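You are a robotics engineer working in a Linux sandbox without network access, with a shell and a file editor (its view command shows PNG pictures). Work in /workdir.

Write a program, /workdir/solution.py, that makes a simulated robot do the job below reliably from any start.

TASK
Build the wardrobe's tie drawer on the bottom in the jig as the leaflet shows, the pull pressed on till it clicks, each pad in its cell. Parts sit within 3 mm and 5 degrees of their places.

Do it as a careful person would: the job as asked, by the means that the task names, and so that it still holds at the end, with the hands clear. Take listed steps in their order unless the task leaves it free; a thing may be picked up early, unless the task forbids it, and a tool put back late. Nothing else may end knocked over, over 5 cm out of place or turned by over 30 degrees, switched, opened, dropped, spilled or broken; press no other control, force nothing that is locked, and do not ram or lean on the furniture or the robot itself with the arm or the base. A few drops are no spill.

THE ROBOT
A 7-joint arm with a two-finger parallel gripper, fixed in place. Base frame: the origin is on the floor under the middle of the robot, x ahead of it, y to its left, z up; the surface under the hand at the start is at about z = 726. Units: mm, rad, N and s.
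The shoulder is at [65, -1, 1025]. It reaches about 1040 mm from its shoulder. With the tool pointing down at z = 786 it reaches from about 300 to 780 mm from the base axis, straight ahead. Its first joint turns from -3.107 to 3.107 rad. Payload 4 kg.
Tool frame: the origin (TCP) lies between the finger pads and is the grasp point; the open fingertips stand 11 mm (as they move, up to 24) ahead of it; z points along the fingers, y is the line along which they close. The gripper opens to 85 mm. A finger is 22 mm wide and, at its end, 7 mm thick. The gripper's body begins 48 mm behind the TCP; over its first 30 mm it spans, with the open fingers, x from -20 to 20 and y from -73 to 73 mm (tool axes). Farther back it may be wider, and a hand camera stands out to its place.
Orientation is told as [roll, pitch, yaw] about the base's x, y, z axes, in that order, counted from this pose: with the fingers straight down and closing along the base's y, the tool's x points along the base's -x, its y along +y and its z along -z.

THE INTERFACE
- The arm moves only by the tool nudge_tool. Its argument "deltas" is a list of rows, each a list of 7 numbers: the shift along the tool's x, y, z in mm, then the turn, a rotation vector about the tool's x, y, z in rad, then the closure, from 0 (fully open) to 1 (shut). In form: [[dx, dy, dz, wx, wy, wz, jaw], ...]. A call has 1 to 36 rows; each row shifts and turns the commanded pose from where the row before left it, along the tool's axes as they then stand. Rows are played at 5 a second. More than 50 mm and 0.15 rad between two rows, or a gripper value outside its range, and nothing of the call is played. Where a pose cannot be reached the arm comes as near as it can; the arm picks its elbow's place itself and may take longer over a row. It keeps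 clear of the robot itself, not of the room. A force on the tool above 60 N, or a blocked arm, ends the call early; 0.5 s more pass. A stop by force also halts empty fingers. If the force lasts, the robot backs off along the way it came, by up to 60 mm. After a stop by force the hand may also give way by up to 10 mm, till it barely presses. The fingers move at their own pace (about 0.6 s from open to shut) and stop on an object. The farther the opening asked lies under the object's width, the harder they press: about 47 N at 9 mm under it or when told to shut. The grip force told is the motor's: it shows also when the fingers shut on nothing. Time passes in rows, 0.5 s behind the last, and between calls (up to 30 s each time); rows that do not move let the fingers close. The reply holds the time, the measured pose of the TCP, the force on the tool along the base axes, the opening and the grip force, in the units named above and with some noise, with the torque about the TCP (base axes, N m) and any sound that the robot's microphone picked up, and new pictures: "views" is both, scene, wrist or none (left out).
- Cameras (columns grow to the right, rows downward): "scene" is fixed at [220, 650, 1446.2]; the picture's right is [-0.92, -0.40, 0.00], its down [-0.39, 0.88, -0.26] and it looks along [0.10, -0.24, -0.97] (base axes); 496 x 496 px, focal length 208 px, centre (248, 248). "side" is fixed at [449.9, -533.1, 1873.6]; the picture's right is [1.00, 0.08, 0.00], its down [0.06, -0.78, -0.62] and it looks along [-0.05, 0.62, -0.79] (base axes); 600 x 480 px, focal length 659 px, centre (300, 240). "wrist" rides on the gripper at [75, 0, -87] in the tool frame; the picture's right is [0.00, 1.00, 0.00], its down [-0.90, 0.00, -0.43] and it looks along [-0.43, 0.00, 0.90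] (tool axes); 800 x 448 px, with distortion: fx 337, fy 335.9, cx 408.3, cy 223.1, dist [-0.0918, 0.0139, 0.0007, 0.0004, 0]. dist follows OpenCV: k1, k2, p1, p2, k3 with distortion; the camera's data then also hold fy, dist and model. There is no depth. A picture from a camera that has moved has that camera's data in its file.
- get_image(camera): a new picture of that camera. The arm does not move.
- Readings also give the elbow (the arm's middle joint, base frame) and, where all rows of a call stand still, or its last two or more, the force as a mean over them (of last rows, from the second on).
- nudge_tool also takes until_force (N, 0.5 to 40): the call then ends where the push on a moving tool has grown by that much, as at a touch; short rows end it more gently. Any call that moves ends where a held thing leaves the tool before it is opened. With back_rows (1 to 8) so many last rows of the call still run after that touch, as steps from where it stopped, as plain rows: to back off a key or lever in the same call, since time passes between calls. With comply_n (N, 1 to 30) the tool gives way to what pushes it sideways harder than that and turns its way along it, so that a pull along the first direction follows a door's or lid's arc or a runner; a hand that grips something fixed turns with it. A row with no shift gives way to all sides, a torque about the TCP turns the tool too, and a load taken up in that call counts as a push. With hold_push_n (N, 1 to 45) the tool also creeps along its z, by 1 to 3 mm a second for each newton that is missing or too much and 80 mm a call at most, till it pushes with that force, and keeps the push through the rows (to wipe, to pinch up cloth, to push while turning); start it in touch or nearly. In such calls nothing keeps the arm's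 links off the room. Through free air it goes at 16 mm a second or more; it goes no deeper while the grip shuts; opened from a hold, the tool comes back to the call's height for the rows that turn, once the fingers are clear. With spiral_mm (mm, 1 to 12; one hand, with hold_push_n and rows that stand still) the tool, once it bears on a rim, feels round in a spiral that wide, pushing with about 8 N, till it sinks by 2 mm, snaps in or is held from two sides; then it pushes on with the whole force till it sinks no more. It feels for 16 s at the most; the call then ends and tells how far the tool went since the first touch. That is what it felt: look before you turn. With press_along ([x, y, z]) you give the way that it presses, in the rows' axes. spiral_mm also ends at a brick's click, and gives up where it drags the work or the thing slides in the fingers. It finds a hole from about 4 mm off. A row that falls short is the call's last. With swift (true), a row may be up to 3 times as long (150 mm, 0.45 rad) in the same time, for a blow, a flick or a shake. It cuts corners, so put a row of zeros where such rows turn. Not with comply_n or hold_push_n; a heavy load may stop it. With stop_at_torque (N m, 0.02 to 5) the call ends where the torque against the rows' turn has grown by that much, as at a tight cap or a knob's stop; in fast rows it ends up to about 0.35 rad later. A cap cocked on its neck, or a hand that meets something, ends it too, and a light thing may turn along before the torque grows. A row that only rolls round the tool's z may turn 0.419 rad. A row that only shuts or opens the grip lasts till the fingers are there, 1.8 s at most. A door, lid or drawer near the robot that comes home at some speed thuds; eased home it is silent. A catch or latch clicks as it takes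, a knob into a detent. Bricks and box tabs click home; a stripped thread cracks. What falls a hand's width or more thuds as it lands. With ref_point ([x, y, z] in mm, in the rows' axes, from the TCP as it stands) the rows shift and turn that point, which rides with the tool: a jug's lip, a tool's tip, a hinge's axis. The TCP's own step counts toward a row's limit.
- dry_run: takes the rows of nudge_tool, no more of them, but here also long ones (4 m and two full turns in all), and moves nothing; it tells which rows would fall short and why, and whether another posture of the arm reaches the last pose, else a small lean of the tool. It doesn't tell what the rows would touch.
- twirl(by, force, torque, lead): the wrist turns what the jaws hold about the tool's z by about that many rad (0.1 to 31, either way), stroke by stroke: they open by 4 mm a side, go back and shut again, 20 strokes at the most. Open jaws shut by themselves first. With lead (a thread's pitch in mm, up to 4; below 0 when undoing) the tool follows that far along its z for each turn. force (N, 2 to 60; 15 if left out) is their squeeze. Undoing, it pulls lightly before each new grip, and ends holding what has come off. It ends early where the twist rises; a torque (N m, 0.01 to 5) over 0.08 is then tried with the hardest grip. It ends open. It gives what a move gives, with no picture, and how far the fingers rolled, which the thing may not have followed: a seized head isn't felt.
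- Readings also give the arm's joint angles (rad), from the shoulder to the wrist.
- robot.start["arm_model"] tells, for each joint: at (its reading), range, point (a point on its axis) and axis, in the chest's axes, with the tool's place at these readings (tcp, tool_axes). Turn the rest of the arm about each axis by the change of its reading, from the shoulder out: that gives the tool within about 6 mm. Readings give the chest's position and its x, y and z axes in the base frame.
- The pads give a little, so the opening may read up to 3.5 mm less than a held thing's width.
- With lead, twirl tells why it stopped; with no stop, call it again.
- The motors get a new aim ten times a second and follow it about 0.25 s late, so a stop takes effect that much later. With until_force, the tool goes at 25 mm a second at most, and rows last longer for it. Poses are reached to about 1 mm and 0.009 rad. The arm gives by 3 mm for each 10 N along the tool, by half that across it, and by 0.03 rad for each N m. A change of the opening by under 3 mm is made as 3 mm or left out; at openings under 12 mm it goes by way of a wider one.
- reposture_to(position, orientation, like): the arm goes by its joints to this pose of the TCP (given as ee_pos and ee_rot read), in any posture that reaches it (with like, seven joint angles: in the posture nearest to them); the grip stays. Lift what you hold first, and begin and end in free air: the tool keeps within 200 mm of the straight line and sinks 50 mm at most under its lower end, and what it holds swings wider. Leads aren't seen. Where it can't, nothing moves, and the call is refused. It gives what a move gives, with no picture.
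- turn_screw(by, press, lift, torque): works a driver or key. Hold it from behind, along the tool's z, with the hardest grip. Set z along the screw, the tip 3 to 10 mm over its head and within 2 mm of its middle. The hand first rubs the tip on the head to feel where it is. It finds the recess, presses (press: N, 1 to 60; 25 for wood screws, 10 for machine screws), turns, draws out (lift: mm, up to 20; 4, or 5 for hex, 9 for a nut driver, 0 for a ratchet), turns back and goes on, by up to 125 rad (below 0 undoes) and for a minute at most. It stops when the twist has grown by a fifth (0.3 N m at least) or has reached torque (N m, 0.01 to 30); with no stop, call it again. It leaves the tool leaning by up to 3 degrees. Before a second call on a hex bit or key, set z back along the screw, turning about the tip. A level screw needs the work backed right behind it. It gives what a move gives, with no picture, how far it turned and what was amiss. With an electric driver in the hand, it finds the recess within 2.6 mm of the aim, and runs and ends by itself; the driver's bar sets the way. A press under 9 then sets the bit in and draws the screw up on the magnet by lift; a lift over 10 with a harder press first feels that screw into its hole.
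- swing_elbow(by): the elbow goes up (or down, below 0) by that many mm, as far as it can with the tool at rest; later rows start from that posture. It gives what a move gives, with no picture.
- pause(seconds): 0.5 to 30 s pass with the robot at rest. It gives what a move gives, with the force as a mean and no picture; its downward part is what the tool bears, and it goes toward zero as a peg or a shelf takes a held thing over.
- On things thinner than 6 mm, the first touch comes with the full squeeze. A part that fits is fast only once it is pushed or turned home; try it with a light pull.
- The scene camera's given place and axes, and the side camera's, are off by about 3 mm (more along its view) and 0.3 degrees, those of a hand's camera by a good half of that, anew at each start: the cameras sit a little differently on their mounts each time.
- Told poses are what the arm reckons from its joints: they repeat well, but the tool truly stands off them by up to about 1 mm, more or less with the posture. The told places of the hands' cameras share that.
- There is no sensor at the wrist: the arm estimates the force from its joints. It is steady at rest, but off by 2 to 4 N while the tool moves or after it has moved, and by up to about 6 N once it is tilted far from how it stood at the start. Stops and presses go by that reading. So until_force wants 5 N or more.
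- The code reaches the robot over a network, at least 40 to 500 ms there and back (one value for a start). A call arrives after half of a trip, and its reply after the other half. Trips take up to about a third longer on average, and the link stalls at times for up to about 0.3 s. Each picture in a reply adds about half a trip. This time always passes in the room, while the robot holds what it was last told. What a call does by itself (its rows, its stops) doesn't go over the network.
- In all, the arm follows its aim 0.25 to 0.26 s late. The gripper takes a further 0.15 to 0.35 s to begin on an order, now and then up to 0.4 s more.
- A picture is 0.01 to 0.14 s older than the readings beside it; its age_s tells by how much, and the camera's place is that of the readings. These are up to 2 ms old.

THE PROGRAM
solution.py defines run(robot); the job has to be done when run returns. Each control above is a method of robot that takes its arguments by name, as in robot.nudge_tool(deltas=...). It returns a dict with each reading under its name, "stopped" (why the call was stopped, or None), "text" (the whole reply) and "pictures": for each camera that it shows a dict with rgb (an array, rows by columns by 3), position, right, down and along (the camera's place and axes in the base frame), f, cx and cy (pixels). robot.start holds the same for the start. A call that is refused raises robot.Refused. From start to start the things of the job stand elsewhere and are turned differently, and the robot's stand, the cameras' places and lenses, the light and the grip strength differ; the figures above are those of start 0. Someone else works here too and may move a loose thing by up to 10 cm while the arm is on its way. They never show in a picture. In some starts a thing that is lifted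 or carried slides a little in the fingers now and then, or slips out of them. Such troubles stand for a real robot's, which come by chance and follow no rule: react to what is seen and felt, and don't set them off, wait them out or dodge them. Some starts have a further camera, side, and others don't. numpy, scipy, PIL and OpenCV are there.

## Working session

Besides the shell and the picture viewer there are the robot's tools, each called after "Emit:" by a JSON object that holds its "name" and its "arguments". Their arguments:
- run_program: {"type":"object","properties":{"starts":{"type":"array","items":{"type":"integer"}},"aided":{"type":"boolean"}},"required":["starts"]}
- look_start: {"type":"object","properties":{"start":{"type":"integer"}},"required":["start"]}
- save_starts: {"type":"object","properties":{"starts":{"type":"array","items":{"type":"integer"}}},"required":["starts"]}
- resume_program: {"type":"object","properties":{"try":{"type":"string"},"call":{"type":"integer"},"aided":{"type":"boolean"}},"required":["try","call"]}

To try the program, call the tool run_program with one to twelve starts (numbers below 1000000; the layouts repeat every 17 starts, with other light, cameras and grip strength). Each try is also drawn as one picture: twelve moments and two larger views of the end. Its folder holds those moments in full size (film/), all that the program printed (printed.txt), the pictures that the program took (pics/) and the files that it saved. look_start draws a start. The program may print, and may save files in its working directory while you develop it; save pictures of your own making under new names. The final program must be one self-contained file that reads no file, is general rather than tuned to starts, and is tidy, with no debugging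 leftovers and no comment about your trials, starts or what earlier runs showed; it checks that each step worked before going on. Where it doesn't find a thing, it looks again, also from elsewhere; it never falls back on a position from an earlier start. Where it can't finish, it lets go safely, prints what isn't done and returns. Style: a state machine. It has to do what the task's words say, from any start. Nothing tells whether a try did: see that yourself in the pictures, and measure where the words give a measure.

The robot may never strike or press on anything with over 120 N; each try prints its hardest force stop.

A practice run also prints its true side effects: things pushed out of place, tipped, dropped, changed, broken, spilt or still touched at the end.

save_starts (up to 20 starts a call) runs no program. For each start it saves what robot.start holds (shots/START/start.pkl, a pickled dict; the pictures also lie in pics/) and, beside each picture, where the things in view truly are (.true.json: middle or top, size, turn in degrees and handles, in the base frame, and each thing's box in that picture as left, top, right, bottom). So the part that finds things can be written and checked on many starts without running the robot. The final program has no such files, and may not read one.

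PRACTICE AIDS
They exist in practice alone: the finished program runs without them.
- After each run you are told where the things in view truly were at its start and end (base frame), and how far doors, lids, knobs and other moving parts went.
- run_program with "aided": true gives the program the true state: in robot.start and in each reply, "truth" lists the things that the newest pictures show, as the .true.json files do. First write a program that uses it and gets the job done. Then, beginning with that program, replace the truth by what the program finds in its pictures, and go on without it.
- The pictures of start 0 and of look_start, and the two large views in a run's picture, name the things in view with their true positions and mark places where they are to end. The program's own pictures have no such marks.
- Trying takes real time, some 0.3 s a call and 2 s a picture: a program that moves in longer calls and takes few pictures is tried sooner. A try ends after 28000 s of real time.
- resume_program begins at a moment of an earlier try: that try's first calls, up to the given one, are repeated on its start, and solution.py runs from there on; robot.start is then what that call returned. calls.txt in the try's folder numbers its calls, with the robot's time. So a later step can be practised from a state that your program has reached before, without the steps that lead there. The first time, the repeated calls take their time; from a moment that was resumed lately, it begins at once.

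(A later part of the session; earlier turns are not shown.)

```bash
cd /workdir && ls . src runs && wc -l src/* && cat src/a_base.py src/b_vision.py
```

```text
.:
an4.py
an5.py
an6.py
dv.py
ex1.py
ex2.py
ex3.py
ex4.py
ex5.py
ex6.py
ex7.py
geo1.py
geo2.py
lib0.py
m2.py
mont.py
pics
runs
shots
show.py
solution.py
src
start0
t1.py
t2.py
t3.py
t4.py
t5.py
tmp
vis0.py

runs:
002_start4
003_start1
004_start1
005_start4
006_start4
007_start4
008_start4
009_start0
009_start12
009_start14
009_start15
009_start16
009_start2
009_start3
009_start5
009_start7
009_start9
010_start1
011_start1

src:
a_base.py
b_vision.py
c_jig.py
c_parts.py
d_arm.py
e_test.py
z_dev.py
   86 src/a_base.py
  170 src/b_vision.py
  116 src/c_jig.py
  240 src/c_parts.py
  150 src/d_arm.py
   74 src/e_test.py
   24 src/z_dev.py
  860 total
"""Builds the wardrobe's tie drawer in its jig, guided by the wrist camera.

Lengths are in mm. Once the jig is found, all places are told in its frame: the origin is the
middle of the drawer bottom's top face, x runs to the right and y towards the drawer's back.
"""
from dataclasses import dataclass

import cv2
import numpy as np
from scipy.ndimage import gaussian_filter1d, map_coordinates
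from scipy.optimize import least_squares
from scipy.spatial.transform import Rotation

# ---------------------------------------------------------------- geometry

DEG = np.pi / 180
UP = np.array([0.0, 0.0, 1.0])
FINGERS_DOWN = np.diag([-1.0, 1.0, -1.0])
CAMERA_IN_TOOL = np.array([75.0, 0.0, -87.0])


def wrap(angle, period=2 * np.pi):
    return (angle + period / 2) % period - period / 2


def rotation(vector):
    return Rotation.from_rotvec(np.array(vector, float)).as_matrix()


def spin(angle):
    return rotation(UP * angle)


def heading(angle):
    return np.array([np.cos(angle), np.sin(angle), 0.0])


class Frame:
    """A rigid placement: maps points from its own axes to those that it is told in."""

    def __init__(self, p=(0.0, 0.0, 0.0), R=np.eye(3)):
        self.p, self.R = np.array(p, float), np.array(R, float)

    @classmethod
    def level(cls, x, y, z, yaw):
        return cls((x, y, z), spin(yaw))

    def __call__(self, points):
        return np.asarray(points, float) @ self.R.T + self.p

    def __matmul__(self, other):
        return Frame(self(other.p), self.R @ other.R)

    @property
    def inverse(self):
        return Frame(-self.R.T @ self.p, self.R.T)

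    @property
    def yaw(self):
        return np.arctan2(self.R[1, 0], self.R[0, 0])

    def moved(self, step):
        """Shifted by step[:3] and turned by step[3:6], both in its own axes."""
        return self @ Frame(step[:3], rotation(step[3:6]))


def raised(frame, height):
    return Frame(frame.p + UP * height, frame.R)


def at_height(frame, z):
    return raised(frame, z - frame.p[2])


def tool_frame(p, yaw, lean=(0.0, 0.0)):
    """The hand with its fingers down and its camera on the side opposite to heading(yaw)."""
    return Frame(p, rotation([lean[0], lean[1], 0.0]) @ spin(yaw) @ FINGERS_DOWN)


def yaw_and_lean(R):
    axis = np.cross(-UP, R[:, 2])
    lean = axis * np.arctan2(np.linalg.norm(axis), -R[2, 2]) / max(np.linalg.norm(axis), 1e-12)
    upright = rotation(-lean) @ R @ FINGERS_DOWN
    return np.arctan2(upright[1, 0], upright[0, 0]), lean[:2]


# ---------------------------------------------------------------- pictures

BRIGHT = (0.4, 0.5, 0.1)
COOL = (-0.8, -0.4, 0.5)
RED = (0.6, -0.8, -0.2)
BLUE = (-1.3, -0.2, 1.0)
ANY = (0.0, 0.0, 0.0)


class View:
    """A wrist picture, with the place of its camera in the frame that the arm works in."""

    def __init__(self, picture, opening):
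        self.rgb = np.asarray(picture["rgb"], np.uint8)
        u, _, vt = np.linalg.svd(np.array([picture[k] for k in ("right", "down", "along")]).T)
        self.told = Frame(picture["position"], u @ vt)
        self.camera = self.told
        self.focal = np.array([picture["f"], picture.get("fy", picture["f"])])
        self.centre = np.array([picture["cx"], picture["cy"]]) - 0.5
        self.dist = np.array(picture.get("dist", np.zeros(5)), float)
        self.opening = opening

    def settle(self, work, mount):
        self.camera = work.inverse @ self.told.moved(mount)
        return self

    def pixels(self, local):
        """Where points given in the camera's axes show."""
        x, y = np.clip(np.moveaxis(local[..., :2] / np.maximum(local[..., 2:], 1e-3), -1, 0), -2, 2)
        k1, k2, p1, p2, k3 = self.dist
        r2 = x * x + y * y
        gain = 1 + r2 * (k1 + r2 * (k2 + r2 * k3))
        bent = np.stack([x * gain + 2 * p1 * x * y + p2 * (r2 + 2 * x * x),
                         y * gain + p1 * (r2 + 2 * y * y) + 2 * p2 * x * y], -1)
        return bent * self.focal + self.centre

    def shows(self, local):
        """Which points, in the camera's axes, lie in the picture and not behind the fingers."""
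        pixels = self.pixels(local)
        inside = np.all((pixels > 4) & (pixels < np.array(self.rgb.shape[1::-1]) - 5), -1)
        x, y = np.moveaxis((pixels - self.centre) / self.focal, -1, 0)
        half, below = self.opening / 2, y - 0.03 - 0.09 * (self.opening / 85) ** 2
        finger = ((below > 0) & (np.abs(local[..., 0]) > half + 1.5) & (np.abs(x) > half / 140)
                  & (np.abs(x) < half / 125 + 0.12 + 1.2 * below + 3 * np.maximum(y - 0.3, 0)))
        return inside & ~finger & (y < 0.59)

    def colours(self, pixels):
        return np.stack([map_coordinates(self.rgb[..., k], [pixels[..., 1], pixels[..., 0]], np.float32,
                                         order=1, mode="nearest") for k in range(3)], -1)

    def colours_at(self, points):
        return self.colours(self.pixels(self.camera.inverse(points)))

    def plan(self, frame, half, step):
        """The picture laid on frame's xy plane (rows along y), and where that is seen."""
        xs, ys = (np.arange(-round(h / step), round(h / step) + 1) * step for h in half)
        local = (self.camera.inverse @ frame)(np.stack(np.meshgrid(xs, ys, [0.0]), -1)[:, :, 0])
        image = cv2.remap(self.rgb, self.pixels(local).astype(np.float32), None, cv2.INTER_LINEAR,
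                          borderMode=cv2.BORDER_REPLICATE)
        return image.astype(np.float32), self.shows(local)


def warmth(image):
    return (image[..., 0] - image[..., 2]) / (image.sum(-1) + 30)


def edges(pairs, tint, pitch):
    """Rows of (point, outward normal, tint) along edges that run anticlockwise round a face.

    The tint is the mix of colours that falls off outwards; ANY takes any change of colour.
    """
    rows = [np.zeros((0, 9))]
    for start, end in np.array(pairs, float):
        length = np.linalg.norm(end - start)
        count = max(2, round(length / pitch))
        points = start + (end - start) * (np.arange(count)[:, None] + 0.5) / count
        rows.append(np.hstack([points, np.tile([*np.cross(end - start, UP) / length, *tint], (count, 1))]))
    return np.vstack(rows)


def rectangle(half_x, half_y, corner):
    x, y = half_x - corner, half_y - corner
    return [((-x, -half_y, 0), (x, -half_y, 0)), ((half_x, -y, 0), (half_x, y, 0)),
            ((x, half_y, 0), (-x, half_y, 0)), ((-half_x, y, 0), (-half_x, -y, 0))]


def trace(view, local, outline, reach):
    """Looks across each visible outline point for its edge, `local` being the thing's frame
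    in the camera's axes. Returns those points, the pixels found and the directions looked in."""
    outline = outline[view.shows(local(outline[:, :3]))]
    points, normals, tints = np.split(outline, 3, axis=1)
    pixels = view.pixels(local(points))
    along = view.pixels(local(points + 0.1 * np.cross(normals, UP))) - pixels
    across = along[:, ::-1] * [1, -1] / (np.linalg.norm(along, axis=1, keepdims=True) + 1e-12)
    across *= np.sign(np.sum((view.pixels(local(points + 0.1 * normals)) - pixels) * across, 1))[:, None]
    steps = np.arange(-reach - 2, reach + 2.01, 0.25)
    profile = view.colours(pixels[:, None] + steps[:, None] * across[:, None])
    change = -4 * gaussian_filter1d(profile, 2.5, axis=1, order=1, mode="nearest")
    fall = np.where(tints.any(1)[:, None], np.einsum("nsc,nc->ns", change, tints),
                    np.linalg.norm(change, axis=2) / 1.7)
    best = np.clip(np.argmax(np.minimum(fall, 15 + fall / 10) * (1 - 0.4 * (steps / (reach + 2)) ** 2), 1),
                   2, len(steps) - 3)
    rows = np.arange(len(best))
    for _ in range(4):
        best = np.clip(best + np.sign(fall[rows, best + 1] - fall[rows, best - 1]).astype(int), 2, len(steps) - 3)
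    before, peak, after = (fall[rows, best + k] for k in (-2, 0, 2))
    offset = steps[best] + 0.25 * np.clip((before - after) / (before - 2 * peak + after - 1e-9), -3, 3)
    offset[(peak < 2.5) | (np.abs(offset) > reach)] = 1e3
    return outline, pixels + offset[:, None] * across, across


def fit_outline(views, outline, placement, spread, reaches):
    """Finds the parameters, each about 0 +- spread, that lay an outline on its pictures.

    Also returns the share of the visible points that then lie on an edge, for the outline's
    ends (normals along x) and for its flanks.
    """
    spread = np.append(spread, 0.3)
    x = np.zeros(len(spread))

    def misses(x):
        return np.concatenate([np.sum((view.pixels(placement(view, x)(seen[:, :3])) - pixels) * across, 1)
                               for view, (seen, pixels, across) in zip(views, found)]) + x[-1]

    for reach in reaches:
        found = [trace(view, placement(view, x), outline, reach) for view in views]
        soft = max(0.35, reach / 4)
        for _ in range(4):
            miss = misses(x)
            slope = np.stack([(misses(x + step) - miss) * 1e3 for step in np.diag(spread) / 1e3], 1)
            weight = (np.abs(miss) < 100) / (soft ** 2 + miss ** 2)
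            x -= spread * np.linalg.solve(slope.T * weight @ slope + np.eye(len(x)),
                                          slope.T * weight @ miss + x / spread)
    hit = np.abs(misses(x)) < 0.8
    end = np.concatenate([np.abs(seen[:, 3]) > 0.7 for seen, _, _ in found])
    return x[:-1], np.array([hit[group].sum() / max(group.sum(), 4) for group in (end, ~end)])


def fit_frame(views, outline, frame, spread, reaches):
    """Refines the placement of a thing; spread is in mm and degrees about its own axes."""
    step, shares = fit_outline(views, outline, lambda view, x: view.camera.inverse @ frame.moved(x),
                               np.maximum(spread, 1e-4) * np.repeat([1, DEG], 3), reaches)
    return frame.moved(step), shares


def correlate(image, seen, template):
    """Normalised correlation over the seen pixels, weighted by the share of the template seen."""
    used = np.isfinite(template).astype(np.float32)
    pattern = np.nan_to_num(template).astype(np.float32)
    seen = seen.astype(np.float32)
    image = image.astype(np.float32) * seen

    def total(a, b):
        return cv2.filter2D(a, -1, b, borderType=cv2.BORDER_CONSTANT)

    count = np.maximum(total(seen, used), 1)
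    mean_image, mean_pattern = total(image, used) / count, total(seen, pattern) / count
    common = total(image, pattern) / count - mean_image * mean_pattern
    own = np.maximum(total(image * image, used) / count - mean_image ** 2, 1e-4)
    other = np.maximum(total(seen, pattern ** 2) / count - mean_pattern ** 2, 1e-3)
    return common / np.sqrt(own * other) * np.sqrt(count / used.sum())


def turned_grid(half, step, yaw):
    """The coordinates, in a thing's axes, of a square patch of a plan around that thing."""
    ticks = np.arange(-round(half / step), round(half / step) + 1) * step
    x, y = np.meshgrid(ticks, ticks)
    return x * np.cos(yaw) + y * np.sin(yaw), y * np.cos(yaw) - x * np.sin(yaw)
```

```bash
cd /workdir && cat src/c_jig.py src/c_parts.py
```

```text
# ---------------------------------------------------------------- the jig and the bench

BOTTOM_HEIGHT = 741.0
BENCH = -21.0
FELT = (113.5, 89.5)
BOTTOM = (138.0, 102.0)
FELT_OUTLINE = edges(rectangle(*FELT, corner=4), COOL, 6)


def find_jig(view):
    """The drawer bottom is a felt rectangle in a wooden border; its front faces the robot."""
    step, half = 6.0, 600
    centre = Frame([*view.camera.p[:2], BOTTOM_HEIGHT])
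    image, seen = view.plan(centre, (half, half), step)
    best, jig = 0.0, None
    for yaw in np.arange(0, 180, 3) * DEG:
        x, y = np.abs(turned_grid(180, step, yaw))
        template = np.where((x < BOTTOM[0]) & (y < BOTTOM[1]), 1.0, np.nan)
        template[(x < FELT[0]) & (y < FELT[1])] = 0
        score = correlate(warmth(image), seen, template)
        row, column = np.unravel_index(np.argmax(score), score.shape)
        if score[row, column] > best:
            best = score[row, column]
            jig = centre @ Frame.level(column * step - half, row * step - half, 0, yaw)
    if best < 0.7:
        return None
    if jig.inverse([0, 0, 0])[1] > 0:
        jig = jig.moved([0, 0, 0, 0, 0, np.pi])
    jig, shares = fit_frame([view], FELT_OUTLINE, jig, [5, 5, 5, 0, 0, 3], (8, 4, 2))
    return jig if shares.min() > 0.6 else None


def calibrate(views, jig):
    """Finds the jig's place and the camera's seat on the hand together, from the felt's edges."""
    def placement(view, x):
        return view.told.moved(x[:6]).inverse @ jig.moved(x[6:12])

    spread = [2, 2, 3, 0.003, 0.003, 0.003, 4, 4, 4, 0.0005, 0.0005, 0.02]
    x, shares = fit_outline(views, FELT_OUTLINE, placement, spread, (12, 6, 3, 2))
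    found = jig.moved(x[6:])
    return Frame.level(*found.p, found.yaw), x[:6], shares.min()


def fingertip(gap):
    """How far the fingertips stand ahead of the TCP."""
    return np.interp(gap, (12, 34, 48, 60, 85), (24.5, 23.3, 21.5, 19, 11))


def hand_points(gap):
    """Points on the outside of the fingers, the hand and its camera, in the tool's axes."""
    half, tip = gap / 2, fingertip(gap)
    rings = [(11, half, tip), (11, half + 4, tip), (11, half + 8, tip), (11, half + 12, tip - 20),
             (11, half + 14, tip - 37), (20, min(half + 31, 73), tip - 51), (20, 73, -60), (45, 45, -130)]
    points = [(x * width, side * y, z) for width, y, z in rings for x in (-1, -0.5, 0, 0.5, 1) for side in (-1, 1)]
    return np.array(points + [(x, y, z) for x, z in ((56, -94), (95, -77), (105, -99)) for y in (-22, 0, 22)])


@dataclass
class Block:
    """Something that fills the room under a rectangle."""
    top: Frame
    half: tuple

    def covers(self, points, margin):
        return np.all(np.abs(self.top.inverse(points)[..., :2]) < np.add(self.half, margin), -1)


FIXTURES = [Block(Frame((0, 0, 0)), (153, 117)), Block(Frame((-278, 0, 6)), (102, 78)),
            Block(Frame((255, 0, 6)), (80, 78))]


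def leaflet_height(y):
    """Leaflets lean back on their stands along the far side of the bench."""
    return BENCH + np.clip((y - 218) * 2.0, 0, 270)


class Room:
    """Tells how high things stand: the known blocks, and what a picture shows around a thing."""
    STEP, HALF = 3.0, 210.0

    def __init__(self, blocks, view=None, thing=None):
        self.blocks, self.clutter = FIXTURES + blocks, None
        if view is None:
            return
        self.centre = np.array([*thing.top.p[:2], BENCH])
        image, seen = view.plan(Frame(self.centre), (self.HALF, self.HALF), self.STEP)
        points = np.stack([*turned_grid(self.HALF, self.STEP, 0), np.zeros(seen.shape)], -1) + self.centre
        image = cv2.blur(image, (2, 2))
        tone, light = warmth(image), image.sum(-1)
        bench = seen & (np.abs(tone - np.percentile(tone[seen], 25)) < 0.032)
        level = light / np.median(light[bench])
        bench &= (level > 0.45) & (level < 1.35) & (np.abs(2 * image[..., 1] / (image[..., ::2].sum(-1) + 1) - 1) < 0.12)
        own = thing.covers(points, 8)
        free = cv2.morphologyEx((bench | own).astype(np.uint8), cv2.MORPH_CLOSE, np.ones((2, 2)))
        patches = cv2.connectedComponents(free)[1]
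        free = patches == patches[len(patches) // 2, len(patches) // 2]
        known = np.any([block.covers(points, 10) for block in self.blocks], 0)
        height = np.maximum(leaflet_height(points[..., 1]), np.where(seen & ~known, BENCH + 35, BENCH))
        self.clutter = cv2.dilate(np.where(free, BENCH, height).astype(np.float32), np.ones((3, 3)))

    def heights(self, points, margin):
        height = leaflet_height(points[:, 1])
        if self.clutter is not None:
            cells = np.round((points[:, :2] - self.centre[:2] + self.HALF) / self.STEP).astype(int)
            inside = np.all((cells >= 0) & (cells < len(self.clutter)), 1)
            height[inside] = self.clutter[cells[inside, 1], cells[inside, 0]]
        for block in self.blocks:
            height = np.where(block.covers(points, margin), np.maximum(height, block.top.p[2]), height)
        return height

    def overlap(self, tool, gap, margin):
        """How far each point of the hand lies under the top of what stands there."""
        points = tool(hand_points(gap))
        return self.heights(points, margin) - points[:, 2]


# ---------------------------------------------------------------- the parts

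class Part:
    """A part of the kit. Its axes: the origin amid its top face, x along it, z up."""
    turns = 1
    squeeze = 0.0
    leans = (0,)

    def __init__(self, name, size, home):
        self.name, self.size = name, size
        self.home = Frame.level(*home[:2], home[2], home[3] * DEG)
        self.pose = None

    @property
    def block(self):
        return Block(self.pose, (self.size[0] / 2, self.size[1] / 2))

    @property
    def gap(self):
        return self.size[1] + 13

    def alike(self, pose):
        """The placements in which the part looks the same."""
        return [pose @ Frame(R=spin(2 * np.pi * k / self.turns)) for k in range(self.turns)]

    def grips(self, pose):
        """Tool poses that hold it across its width, each with its lean."""
        for yaw in pose.yaw + np.arange(max(self.turns, 2)) * 2 * np.pi / max(self.turns, 2):
            for lean in np.array(self.leans) * DEG:
                tool = tool_frame(pose.p, yaw, heading(yaw + np.pi / 2) * lean)
                tips = pose.p - heading(yaw) * self.grip_at - UP * (self.depth - 11 * abs(np.sin(lean)))
                tips = tips + heading(yaw) * self.depth / 2 * np.tan(-lean)
                yield Frame(tips - tool.R[:, 2] * fingertip(self.size[1]), tool.R), lean

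    def outline(self, view, pose):
        return self.edges

    def fit(self, view, guess, spread, reaches):
        return fit_frame([view], self.outline(view, guess), guess, spread, reaches)

    def measure(self, view, guess):
        """Its place at rest near guess, if the picture shows it there."""
        pose, shares = self.fit(view, guess, (4, 4, 0.5, 0, 0, 3), (12, 6, 3, 2))
        NOTE('measure', fmt(guess.inverse @ pose), shares.round(2))
        return pose if shares.min() > 0.55 else None

    def follow(self, view, guess, pitch):
        """Its place in the fingers, where it may have slid down; pitch is the tilt allowed for."""
        best, most = None, 0.0
        for slide in (0, -3, -6, -9, -12, 3):
            pose, shares = self.fit(view, raised(guess, slide), (3, 0.3, 3, 0, pitch, 0.3), (5, 3, 2, 2))
            if shares.min() > 0.5 and shares.sum() > most + 0.1:
                best, most = pose, shares.sum()
        NOTE('follow', pitch, best and fmt(guess.inverse @ best), round(most, 2))
        return best


class Panel(Part):
    """A wall or divider. Grooves open towards its +y; notches go right across its top."""
    depth = 22.0

    def __init__(self, name, size, home, rack, entry, grooves=(), notches=(), grip_at=0.0, tail=0.0, recess=0.0):
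        super().__init__(name, size, home)
        self.pose = Frame.level(rack[0], 0, size[2] - 6, rack[1] * DEG)
        self.entry, self.grip_at, self.dark = entry, grip_at, recess > 0
        self.turns = 1 if grooves else 2
        self.dowels = 7.0 if tail else 0.0
        self.edges = self.top_edges(list(grooves), list(notches), tail, recess)

    def top_edges(self, grooves, notches, tail, recess):
        half, side = self.size[0] / 2, self.size[1] / 2
        tint, end = ANY if self.dark else BRIGHT, min(side - 1, 2.5)

        def height(x):
            return -2.0 if abs(x) < recess else 0.0

        def stretches(cuts):
            marks = [-half, half] + [middle + s * width / 2 for middle, width in cuts for s in (-1, 1)]
            marks = sorted(marks + ([-recess, -recess, recess, recess] if recess else []))
            return [(a + 1.5, b - 1.5, height((a + b) / 2)) for a, b in zip(marks[::2], marks[1::2]) if b - a > 5]

        def walls(middle, width, low, high):
            a, b, z = middle - width / 2, middle + width / 2, height(middle) if width < 20 else 0.0
            return [((a, low, z), (a, high, z)), ((b, high, z), (b, low, z))]

        flanks = [((b, side, z), (a, side, z)) for a, b, z in stretches(grooves + notches)]
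        flanks += [((a, -side, z), (b, -side, z)) for a, b, z in stretches(notches)]
        cuts = [wall for cut in grooves for wall in walls(*cut, side - 3.4, side - 1.2)]
        cuts += [walls(*cut, -end, end)[1] for cut in notches]
        cuts += walls(0, 2 * recess, -end, end) if recess else []
        x = half + tail
        ends = [((x, -end, 0), (x, end, 0)), ((-x, end, 0), (-x, -end, 0))]
        return np.vstack([edges(flanks, tint, 3), edges(ends, tint, 0.5)] + ([edges(cuts, BRIGHT, 0.5)] if cuts else []))

    def measure(self, view, guess):
        fits = [self.fit(view, guess @ Frame(R=spin(yaw)), (4, 3, 0.5, 0, 0, 2), (10, 5, 3, 2)) for yaw in (0, np.pi)]
        NOTE('measure', [(fmt(guess.inverse @ f), s.round(2)) for f, s in fits])
        pose, shares = max(fits, key=lambda fit: fit[1].sum())
        return pose if shares.min() > 0.55 else None

    def search(self, view):
        """Looks for a narrow top face of the right length, standing on the bench or in a rack."""
        step, half = 1.5, 330
        length, inner, outer = (round(v / step) for v in (self.size[0], self.size[1] / 2 - 1.8, self.size[1] / 2 + 2.5))
        found = []
        for top in (BENCH + self.size[2] + self.dowels, self.size[2] - 6):
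            centre = Frame([*view.camera.p[:2], top])
            image, seen = view.plan(centre, (half, half), step)
            light, tone = image @ np.float32([0.6, 0.4, 0]), warmth(image)
            bench = np.median(light[seen])
            wood = seen & (tone > np.percentile(tone[seen], 20) + 0.05) & ((light < 0.85 * bench) if self.dark else (light > bench))
            layers = np.dstack([light, wood]).astype(np.float32)
            middle = (len(layers) - 1) / 2
            for yaw in np.arange(0, 180, 1.5):
                turned = cv2.warpAffine(layers, cv2.getRotationMatrix2D((middle, middle), yaw, 1), layers.shape[:2])
                light = turned[..., 0]
                falls = [np.roll(light, s * inner, 0) - np.roll(light, s * outer, 0) for s in (-1, 1)]
                ridge = np.clip(np.minimum(*(np.abs(falls) if self.dark else falls)) / 15, 0, 1) * turned[..., 1]
                beyond = cv2.blur(ridge, (10, 1))
                reach = length // 2 + 10
                score = cv2.blur(ridge, (length, 1)) - 0.3 * (np.roll(beyond, reach, 1) + np.roll(beyond, -reach, 1))
                row, column = np.unravel_index(np.argmax(score), score.shape)
                pose = centre @ Frame(R=spin(yaw * DEG)) @ Frame(((column - middle) * step, (row - middle) * step, 0))
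                found.append((score[row, column], pose))
        return strongest(found, 0.4, 20)


class Pull(Part):
    """The edge pull: a plate with a lip at -y and a channel for the drawer front at +y."""
    depth, grip_at, entry, dowels = 9.0, 5.0, 9.0, 0.0
    leans = (0, 12, -12)
    edges = edges(rectangle(45, 17, corner=2), BRIGHT, 2)

    def search(self, view):
        step, half = 3.0, 390
        centre = Frame([*view.camera.p[:2], BENCH + self.size[2]])
        image, seen = view.plan(centre, (half, half), step)
        white = image.min(-1) / np.median(image.min(-1)[seen])
        found = []
        for yaw in np.arange(0, 180, 5) * DEG:
            x, y = np.abs(turned_grid(63, step, yaw))
            template = np.where((x < 55) & (y < 27), 0.0, np.nan)
            template[(x < 45) & (y < 17)] = 1
            score = correlate(np.clip(white, 1, 1.4), seen, template)
            row, column = np.unravel_index(np.argmax(score), score.shape)
            found.append((score[row, column], centre @ Frame.level(column * step - half, row * step - half, 0, yaw)))
        return strongest(found, 0.6, 40)

    def channel_side(self, view, pose):
        """Above 0 if the channel lies on pose's +y side: the middle rib, seen at the end, is nearer to it."""
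        end = 45 * np.sign(pose.inverse(view.camera.p)[0])
        across, down = np.meshgrid(np.arange(-0.6, 0.7, 0.3), np.arange(-9, -4.9, 0.5))
        ribs = [np.mean(view.colours_at(pose(np.stack([np.full(across.shape, end), across + y, down], -1))))
                for y in (1.6, -1.6)]
        return (ribs[0] - ribs[1]) / (sum(ribs) + 20)


class Pad(Part):
    """A square cushion with rounded edges."""
    turns, depth, grip_at, squeeze, dowels = 4, 13.0, 0.0, 42.0, 0.0
    leans = (0, 12, -12, 22, -22, 32, -32)
    ROUNDING = 7.0

    def __init__(self, name, height, cell, tint):
        super().__init__(name, (48, 48, height), (*cell, height, 0))
        self.tint = tint

    def outline(self, view, pose):
        """Its silhouette, which runs along the upper or the lower rounded edge of each side."""
        rows = edges(rectangle(24 - self.ROUNDING, 24 - self.ROUNDING, corner=3), self.tint, 2)
        points, normals = rows[:, :3], rows[:, 3:6]
        eye = pose.inverse(view.camera.p)
        outside = np.sum((eye - points) * normals, 1) > self.ROUNDING
        points[:, 2] = np.where(outside, self.ROUNDING - self.size[2], -self.ROUNDING)
        slant = np.arctan2(np.sum((eye - points) * normals, 1) - self.ROUNDING, eye[2] - points[:, 2])[:, None]
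        points += self.ROUNDING * (normals * np.cos(slant) - UP * np.sin(slant))
        return rows

    def search(self, view):
        step, half = 2.0, 400
        centre = Frame([*view.camera.p[:2], BENCH + self.size[2] - self.ROUNDING])
        image, seen = view.plan(centre, (half, half), step)
        red, green, blue = np.moveaxis((image + 5) / (np.median(image[seen & (np.ptp(image, axis=2) < 45)], 0) + 5), -1, 0)
        mask = seen & ((red > 2 * green) & (blue > 0.7 * green) if self.tint == RED else (blue > 1.45 * red) & (blue > 1.15 * green))
        mask = cv2.morphologyEx(mask.astype(np.uint8), cv2.MORPH_CLOSE, np.ones((3, 3)))
        depth = cv2.distanceTransform(mask, cv2.DIST_L2, 5) * step
        slope = [cv2.Sobel(cv2.GaussianBlur(mask.astype(np.float32), (0, 0), 1.5), -1, *d) for d in ((1, 0), (0, 1))]
        fourfold = np.hypot(*slope) * np.exp(4j * np.arctan2(slope[1], slope[0]))
        rows, columns = np.indices(mask.shape)
        found = []
        while depth.max() > 13 and len(found) < 8:
            row, column = np.unravel_index(np.argmax(depth), depth.shape)
            distance = np.hypot(rows - row, columns - column) * step
            near = (distance < 33) & (mask > 0)
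            if depth.max() < 34:
                found.append(centre @ Frame.level(columns[near].mean() * step - half, rows[near].mean() * step - half,
                                                  self.ROUNDING, np.angle(fourfold[distance < 38].sum()) / 4))
            depth[distance < max(40, 1.6 * depth.max())] = 0
        return found

    def ribs_along_x(self, view, pose):
        face = cv2.GaussianBlur(view.plan(pose, (16, 16), 1.0)[0][..., 0], (0, 0), 1)
        return np.abs(np.diff(face, axis=0)).sum() > np.abs(np.diff(face, axis=1)).sum()


def strongest(found, least, apart):
    """The best few of (score, placement), each some way from the better ones."""
    kept = []
    for score, pose in sorted(found, key=lambda item: -item[0]):
        if score > least and all(np.linalg.norm(pose.p[:2] - other.p[:2]) > apart for other in kept):
            NOTE('candidate', round(float(score), 2), fmt(pose))
            kept.append(pose)
    return kept[:4]


def kit():
    """The parts in the leaflet's order, with their places in the drawer: x, y, top, yaw."""
    side = dict(size=(179, 12, 48), entry=7, grooves=[(-31, 7), (31, 7)], grip_at=18, tail=6.5)
    wall = dict(entry=48, grooves=[(-120, 9.5), (-58.5, 7), (0, 7), (58.5, 7), (120, 9.5)])
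    long = dict(size=(235, 6, 36), entry=48, notches=[(-58.5, 9), (0, 9), (58.5, 9)])
    short = dict(size=(187, 6, 36), entry=60, grip_at=13)
    return [
        Panel("left side", home=(-120, 0, 48, -90), rack=(-205, -90), **side),
        Panel("right side", home=(120, 0, 48, 90), rack=(-255, 90), **side),
        Panel("front", (276, 12, 60), home=(0, -96, 60, 0), rack=(-355, -90), recess=45.5, **wall),
        Panel("back", (276, 12, 48), home=(0, 96, 48, 180), rack=(-305, -90), **wall),
        Panel("near long divider", home=(0, -31, 36, 0), rack=(195, 90), **long),
        Panel("far long divider", home=(0, 31, 36, 0), rack=(225, 90), **long),
        Panel("left short divider", home=(-58.5, 0, 36, 90), rack=(255, 90), **short),
        Panel("middle short divider", home=(0, 0, 36, 90), rack=(285, 90), **short),
        Panel("right short divider", home=(58.5, 0, 36, 90), rack=(315, 90), **short),
        Pull("pull", (90, 34, 11), (0, -104.8, 60, 0)),
        Pad("left watch cushion", 34, (-87.75, -62), BLUE),
        Pad("middle watch cushion", 34, (-29.25, -62), BLUE),
        Pad("right watch cushion", 34, (29.25, -62), BLUE),
        Pad("near ring pad", 30, (87.75, 0), RED),
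        Pad("far ring pad", 30, (87.75, 62), RED),
    ]
```

```bash
cd /workdir && cat src/d_arm.py src/e_test.py src/z_dev.py dv.py
```

```text
# ---------------------------------------------------------------- the arm

class Trouble(Exception):
    """A step did not work out; the message says how."""


class Linkage:
    """The arm's kinematics, to tell what it reaches and to choose a plain elbow-up posture."""

    def __init__(self, start):
        model = start["arm_model"]
        self.chest = Frame(start["chest position"], np.array(start["chest axes"]).T)
        self.rest, self.limits = np.array(model["at"]), np.array(model["range"])
        self.points, self.axes = np.array(model["point"]), np.array(model["axis"], float)
        self.axes /= np.linalg.norm(self.axes, axis=1, keepdims=True)
        self.tool = Frame(model["tcp"], np.array(model["tool_axes"]).T)

    def forward(self, joints):
        link, points, axes = self.chest, [], []
        for point, axis, R in zip(self.points, self.axes,
                                  rotation(self.axes * (joints - self.rest)[:, None])):
            points.append(link(point))
            axes.append(link.R @ axis)
            link = link @ Frame(point - R @ point, R)
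        tool = link @ self.tool
        return tool, np.hstack([np.cross(axes, tool.p - points) / 300, axes]).T

    def posture(self, goal):
        """Joint angles that put the tool at goal (base frame) with some margin, or None."""
        bearing = np.arctan2(goal.p[1], goal.p[0] - self.points[0, 0])
        joints = np.array([bearing, 0.6, 0, 1.5, 0, 1.0, wrap(yaw_and_lean(goal.R)[0] - bearing - np.pi)])
        free = [0, 1, 3, 4, 5, 6]
        for _ in range(25):
            tool, slope = self.forward(joints)
            miss = np.r_[(goal.p - tool.p) / 300, Rotation.from_matrix(goal.R @ tool.R.T).as_rotvec()]
            if np.abs(miss).max() < 1e-3:
                clear = np.all(np.abs(joints - self.limits.mean(1)) < np.ptp(self.limits, axis=1) / 2 - 0.08)
                return joints if clear and joints[3] > 0.45 else None
            slope = slope[:, free]
            joints[free] += np.clip(np.linalg.solve(slope.T @ slope + 1e-4 * np.eye(6), slope.T @ miss), -0.4, 0.4)
        return None


class Arm:
    """Moves the hand to poses in the work frame, and takes pictures."""

    def __init__(self, robot):
        self.robot = robot
        self.linkage = Linkage(robot.start)
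        self.work = Frame()
        self.mount = np.zeros(6)
        self.reply = robot.start
        self.aim = self.tool
        self.gap = robot.start["opening"]

    @property
    def tool(self):
        R = Rotation.from_euler("xyz", self.reply["ee_rot"]).as_matrix() @ FINGERS_DOWN
        return self.work.inverse @ Frame(self.reply["ee_pos"], R)

    @property
    def opening(self):
        return self.reply["opening"]

    def work_in(self, frame):
        self.aim = frame.inverse @ self.work @ self.aim
        self.work = frame

    def reaches(self, goal):
        return self.linkage.posture(self.work @ goal) is not None

    def easy_yaw(self, p):
        """The yaw that leaves the last joint in the middle of its range at p."""
        towards = self.work.inverse(self.linkage.points[0]) - p
        return np.arctan2(towards[1], towards[0])

    def rows(self, start, goal, stride):
        """Rows from start to goal that turn the way round that the last joint allows."""
        (yaw0, lean0), (yaw1, lean1) = yaw_and_lean(start.R), yaw_and_lean(goal.R)
        easy0, easy1 = self.easy_yaw(start.p), self.easy_yaw(goal.p)
        turn = wrap(yaw1 - easy1) + wrap(easy1 - easy0) - wrap(yaw0 - easy0)
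        if abs(wrap(turn)) < 0.3:
            turn = wrap(turn)
        count = int(1 + max(np.linalg.norm(goal.p - start.p) / stride,
                            (abs(turn) + np.linalg.norm(lean1 - lean0)) / 0.14))
        rows, last = [], start
        for t in np.arange(1, count + 1) / count:
            pose = tool_frame(start.p + t * (goal.p - start.p), yaw0 + t * turn, lean0 + t * (lean1 - lean0))
            step = last.inverse @ pose
            rows.append([*step.p, *Rotation.from_matrix(step.R).as_rotvec()])
            last = pose
        return rows

    def move(self, *goals, gap=None, stride=45, rest=0, picture=False, **options):
        """Goes through the goals; tells whether the call ran to its end unstopped."""
        self.gap = self.gap if gap is None else gap
        rows = []
        for goal in goals:
            rows += self.rows(self.aim, goal, stride)
            self.aim = goal
        jaw = float(np.clip(1 - self.gap / 85, 0, 1))
        rows = [[*map(float, row), jaw] for row in rows + [[0] * 6] * rest]
        while rows:
            call, rows = rows[:36], rows[36:]
            views = "wrist" if picture and not rows else "none"
            self.reply = self.robot.nudge_tool(deltas=call, views=views, **options)
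            LOG('move', self, options)
            if self.reply["stopped"]:
                break
        if self.reply["stopped"] or "hold_push_n" in options:
            self.aim = self.tool
        return not self.reply["stopped"]

    def go(self, *goals, **options):
        """A move through free air, which has to arrive; it also keeps the aim in step with the arm."""
        for _ in range(3):
            if not self.move(*goals, **options):
                raise Trouble(f"the hand was stopped on its way ({self.reply['stopped']})")
            off = self.aim.inverse @ self.tool
            drift = np.r_[off.p, Rotation.from_matrix(off.R).as_rotvec()]
            size = max(np.linalg.norm(drift[:3]) / 1.2, np.linalg.norm(drift[3:]) / 0.012)
            goals = [self.aim]
            self.aim = self.aim.moved(drift * (0.25 if size < 1 else 1))
            if size < 2.5:
                return
        raise Trouble("the hand did not reach its place")

    def look(self, *goals, **options):
        self.go(*goals, rest=2, picture=True, **options)
        LOG('view', self, None)
        return View(self.reply["pictures"]["wrist"], self.opening).settle(self.work, self.mount)

    def grip(self, gap):
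        self.move(gap=gap, rest=1)
        return self.opening

    def reposture(self, goal):
        target = self.work @ goal
        turn = Rotation.from_matrix(target.R @ FINGERS_DOWN).as_euler("xyz")
        self.reply = self.robot.reposture_to(position=target.p.tolist(), orientation=turn.tolist(),
                                             like=self.linkage.posture(target).tolist())
        self.aim = self.tool


def viewpoint(eye, yaw, tilt=0.0):
    """The tool pose with the camera at eye; at a tilt of 25 degrees it looks straight down."""
    R = tool_frame(eye, yaw, heading(yaw + np.pi / 2) * tilt).R
    return Frame(np.array(eye, float) - R @ CAMERA_IN_TOOL, R)


def run(robot):
    arm = Arm(robot)
    arm.go(at_height(arm.aim, 1090), gap=85)
    arm.reposture(viewpoint((480, 200, 1170), 0.4 + np.pi, 15 * DEG))
    jig = find_jig(arm.look())
    arm.work_in(jig)
    views = [arm.look(viewpoint(e, a * DEG, t * DEG)) for e, a, t in (((-150, 0, 220), 0, 0), ((0, 130, 220), -90, 0), ((0, 20, 240), -90, 22), ((150, 0, 220), 180, 0))]
    jig, arm.mount, share = calibrate(views, jig)
    arm.work_in(jig)
    NOTE('jig', fmt(jig), arm.mount, share)
    for part in PANELS:
        NOTE('==', part.name)
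        kind = part.kind
        def grasp(f):
            yaw = -90 * DEG + wrap(f.yaw + 90 * DEG, np.pi)
            return tool_frame(f.p - heading(yaw) * kind.grip_at, yaw)
        arm.go(at_height(arm.aim, 150))
        g = grasp(part.rack)
        view = arm.look(at_height(g, 150), raised(g, 60), gap=kind.thickness + 14)
        f, share = fit_frame([view], kind.outline, part.rack, [3, 1.5, .3, 0, 0, 1], (10, 5, 2))
        NOTE('rack', fmt(part.rack.inverse @ f), share)
        g = grasp(f)
        arm.go(raised(g, 30))
        arm.move(g, stride=10, until_force=12, rest=1)
        arm.grip(0)
        view = arm.look()
        f, share = fit_frame([view], kind.outline, f, [2, 1, .3, 0, 0, 1], (6, 3, 2))
        NOTE('gripped', fmt(part.rack.inverse @ f), share)
        T0 = arm.tool
        incam = view.camera.inverse @ f
        top = 75 + kind.height + kind.foot
        arm.move(raised(arm.aim, 20), stride=8)
        arm.go(at_height(arm.aim, top))
        hover = raised(part.home, part.entry + 4)
        held = T0.inverse @ f
        g = hover @ held.inverse
        view = arm.look(at_height(g, top), g)
        for k in range(5):
            f0 = view.camera @ incam
            f, share = fit_frame([view], kind.outline, f0, [2, .5, 2, 0, 2, .5], (6, 3, 2))
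            NOTE('held loose', fmt(f0.inverse @ f), share)
            f, share = fit_frame([view], kind.outline, f0, [.3, .3, .1, 0, .02, .3], (2, 1.5))
            NOTE('held tight', fmt(f0.inverse @ f), share)
            felt, share = fit_frame([view], FELT_OUTLINE, Frame(), [.3, .3, .3, 0, 0, .05], (3, 2), -WARM, 5)
            NOTE('felt', fmt(felt), share)
            goal = felt @ hover
            err = goal.inverse @ f
            foot = err([0, 0, -kind.height])
            NOTE('err', fmt(err), foot.round(2))
            if abs(foot[0]) < .3 and abs(foot[1]) < .3 and abs(err.yaw) < .12 * DEG or k == 4:
                break
            g = Frame.level(*goal.p, goal.yaw) @ Frame.level(*f([0, 0, -kind.height])[:2], f.p[2], f.yaw).inverse @ tool_frame(arm.tool.p, yaw_and_lean(arm.tool.R)[0])
            view = arm.look(raised(g, 3).moved([3, 3, 0, 0, 0, DEG]), raised(g, 3).moved([3, 3, 0, 0, 0, DEG]), g)
        g = arm.aim
        seat = arm.tool.p[2] - (f.p[2] - part.home.p[2])
        ok = arm.move(raised(g, -9), stride=1.5, until_force=8, rest=2)
        NOTE('entered', ok)
        if not ok and arm.tool.p[2] > g.p[2] - 6:
            arm.move(rest=3, hold_push_n=15, spiral_mm=2)
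            NOTE(arm.reply['text'])
        arm.move(at_height(arm.aim, seat), stride=5, until_force=30, rest=2)
        g = arm.aim
        arm.move(at_height(g, seat - 13), stride=4, rest=2)
        NOTE('depth', arm.tool.p[2] - seat)
        arm.move(at_height(g, seat + 3), stride=4, rest=3)
        arm.move(at_height(g, seat - 4), stride=4, rest=2)
        arm.move(at_height(g, seat), stride=4, rest=2)
        arm.grip(kind.thickness + 14)
        view = arm.look(raised(arm.aim, 50), stride=20)
        f, share = fit_frame([view], kind.outline, part.home, [2, 2, 2, 0, 1, 1], (6, 3, 2))
        NOTE('home', fmt(part.home.inverse @ f), share)
    arm.look(viewpoint((0, 20, 260), -90 * DEG, 22 * DEG), gap=85)


import pickle
VIEWS = []
def fmt(f):
    return '(%.2f %.2f %.2f | %.2f %.2f %.2f)' % (*f.p, *(Rotation.from_matrix(f.R).as_rotvec() / DEG))
def LOG(what, arm, extra):
    r = arm.reply
    if what == 'view':
        VIEWS.append(dict(pic=r['pictures']['wrist'], opening=r['opening'], work=(arm.work.p, arm.work.R), mount=arm.mount, tool=(arm.tool.p, arm.tool.R), clock=r['clock'], truth=r.get('truth')))
        NOTE('  view', len(VIEWS) - 1)
    else:
        t = arm.tool; y, l = yaw_and_lean(t.R)
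        NOTE('  t=%.1f' % r['clock'], 'tcp', t.p.round(1), 'yaw %.1f' % (y / DEG), 'lean', (l / DEG).round(1), 'off', (t.p - arm.aim.p).round(1), 'F', (arm.work.R.T @ r['wrist_force']).round(0), 'op', r['opening'], r['grasp_force'], extra or '', r['stopped'] or '',
             *[k + ':' + str(r[k]) for k in r if k not in ('clock', 'ee_pos', 'ee_rot', 'wrist_force', 'torque', 'opening', 'grasp_force', 'joint angles', 'elbow', 'chest position', 'chest axes', 'stopped', 'text', 'pictures', 'truth', 'mean force', "joints allow a turn about the tool's z of")])
NOTES = []
def NOTE(*a):
    NOTES.append(' '.join(map(str, a)))
_run = run
def run(robot):
    np.set_printoptions(suppress=True, linewidth=200)
    try:
        _run(robot)
    finally:
        pickle.dump(VIEWS, open('views.pkl', 'wb'))
        open('notes.txt', 'w').write('\n'.join(NOTES) + '\n')
import pickle,sys,glob
for f in 'a_base b_vision c_jig c_parts d_arm'.split(): exec(open(f'src/{f}.py').read())
np.set_printoptions(suppress=True,linewidth=170)
def fmt(f): return '(%.2f %.2f %.2f | %.2f %.2f %.2f)' % (*f.p, *(Rotation.from_matrix(f.R).as_rotvec() / DEG))
VERB=[0]
def NOTE(*a):
    if VERB[0]: print('     ',*a)
def views(run):
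    out=[]
    for d in pickle.load(open(glob.glob(f'runs/{run}*/views.pkl')[0],'rb')):
        v=View(d['pic'],d['opening']).settle(Frame(*d['work']),d['mount']); v.tool=Frame(*d['tool']); v.truth=d['truth']; v.work=Frame(*d['work']); v.clock=d['clock']; out.append(v)
    return out
def draw(v,pts=(),crop=None,sc=1,label=''):
    im=v.rgb[:,:,::-1].astype(np.uint8).copy(); x0,y0,x1,y1=crop or (0,0,800,448)
    im=cv2.resize(im[y0:y1,x0:x1],None,fx=sc,fy=sc,interpolation=cv2.INTER_CUBIC if sc>=1 else cv2.INTER_AREA)
    for P,col in zip(pts,[(0,255,0),(0,0,255),(255,0,0),(255,0,255),(0,255,255),(255,255,0)]*3):
        for u in v.pixels(v.camera.inverse(P)): cv2.circle(im,tuple(int(round(t)) for t in (u-[x0,y0]+.5)*sc-.5),1 if sc>1 else 0,col,-1)
    cv2.putText(im,str(label),(4,14),0,.5,(0,255,255),1)
    return im
def sheet(L,n,out='tmp/m.png'):
    H=max(i.shape[0] for i in L);W=max(i.shape[1] for i in L)
    L=[cv2.copyMakeBorder(i,0,H-i.shape[0],0,W-i.shape[1],0) for i in L]; L+=[np.zeros_like(L[0])]*((-len(L))%n)
    cv2.imwrite(out,np.vstack([np.hstack(L[i:i+n]) for i in range(0,len(L),n)]))
if __name__=='__main__':
    V=views(sys.argv[1]); sheet([draw(V[int(k)],sc=float(sys.argv[3]),label=k) for k in sys.argv[4:]],int(sys.argv[2]))
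```

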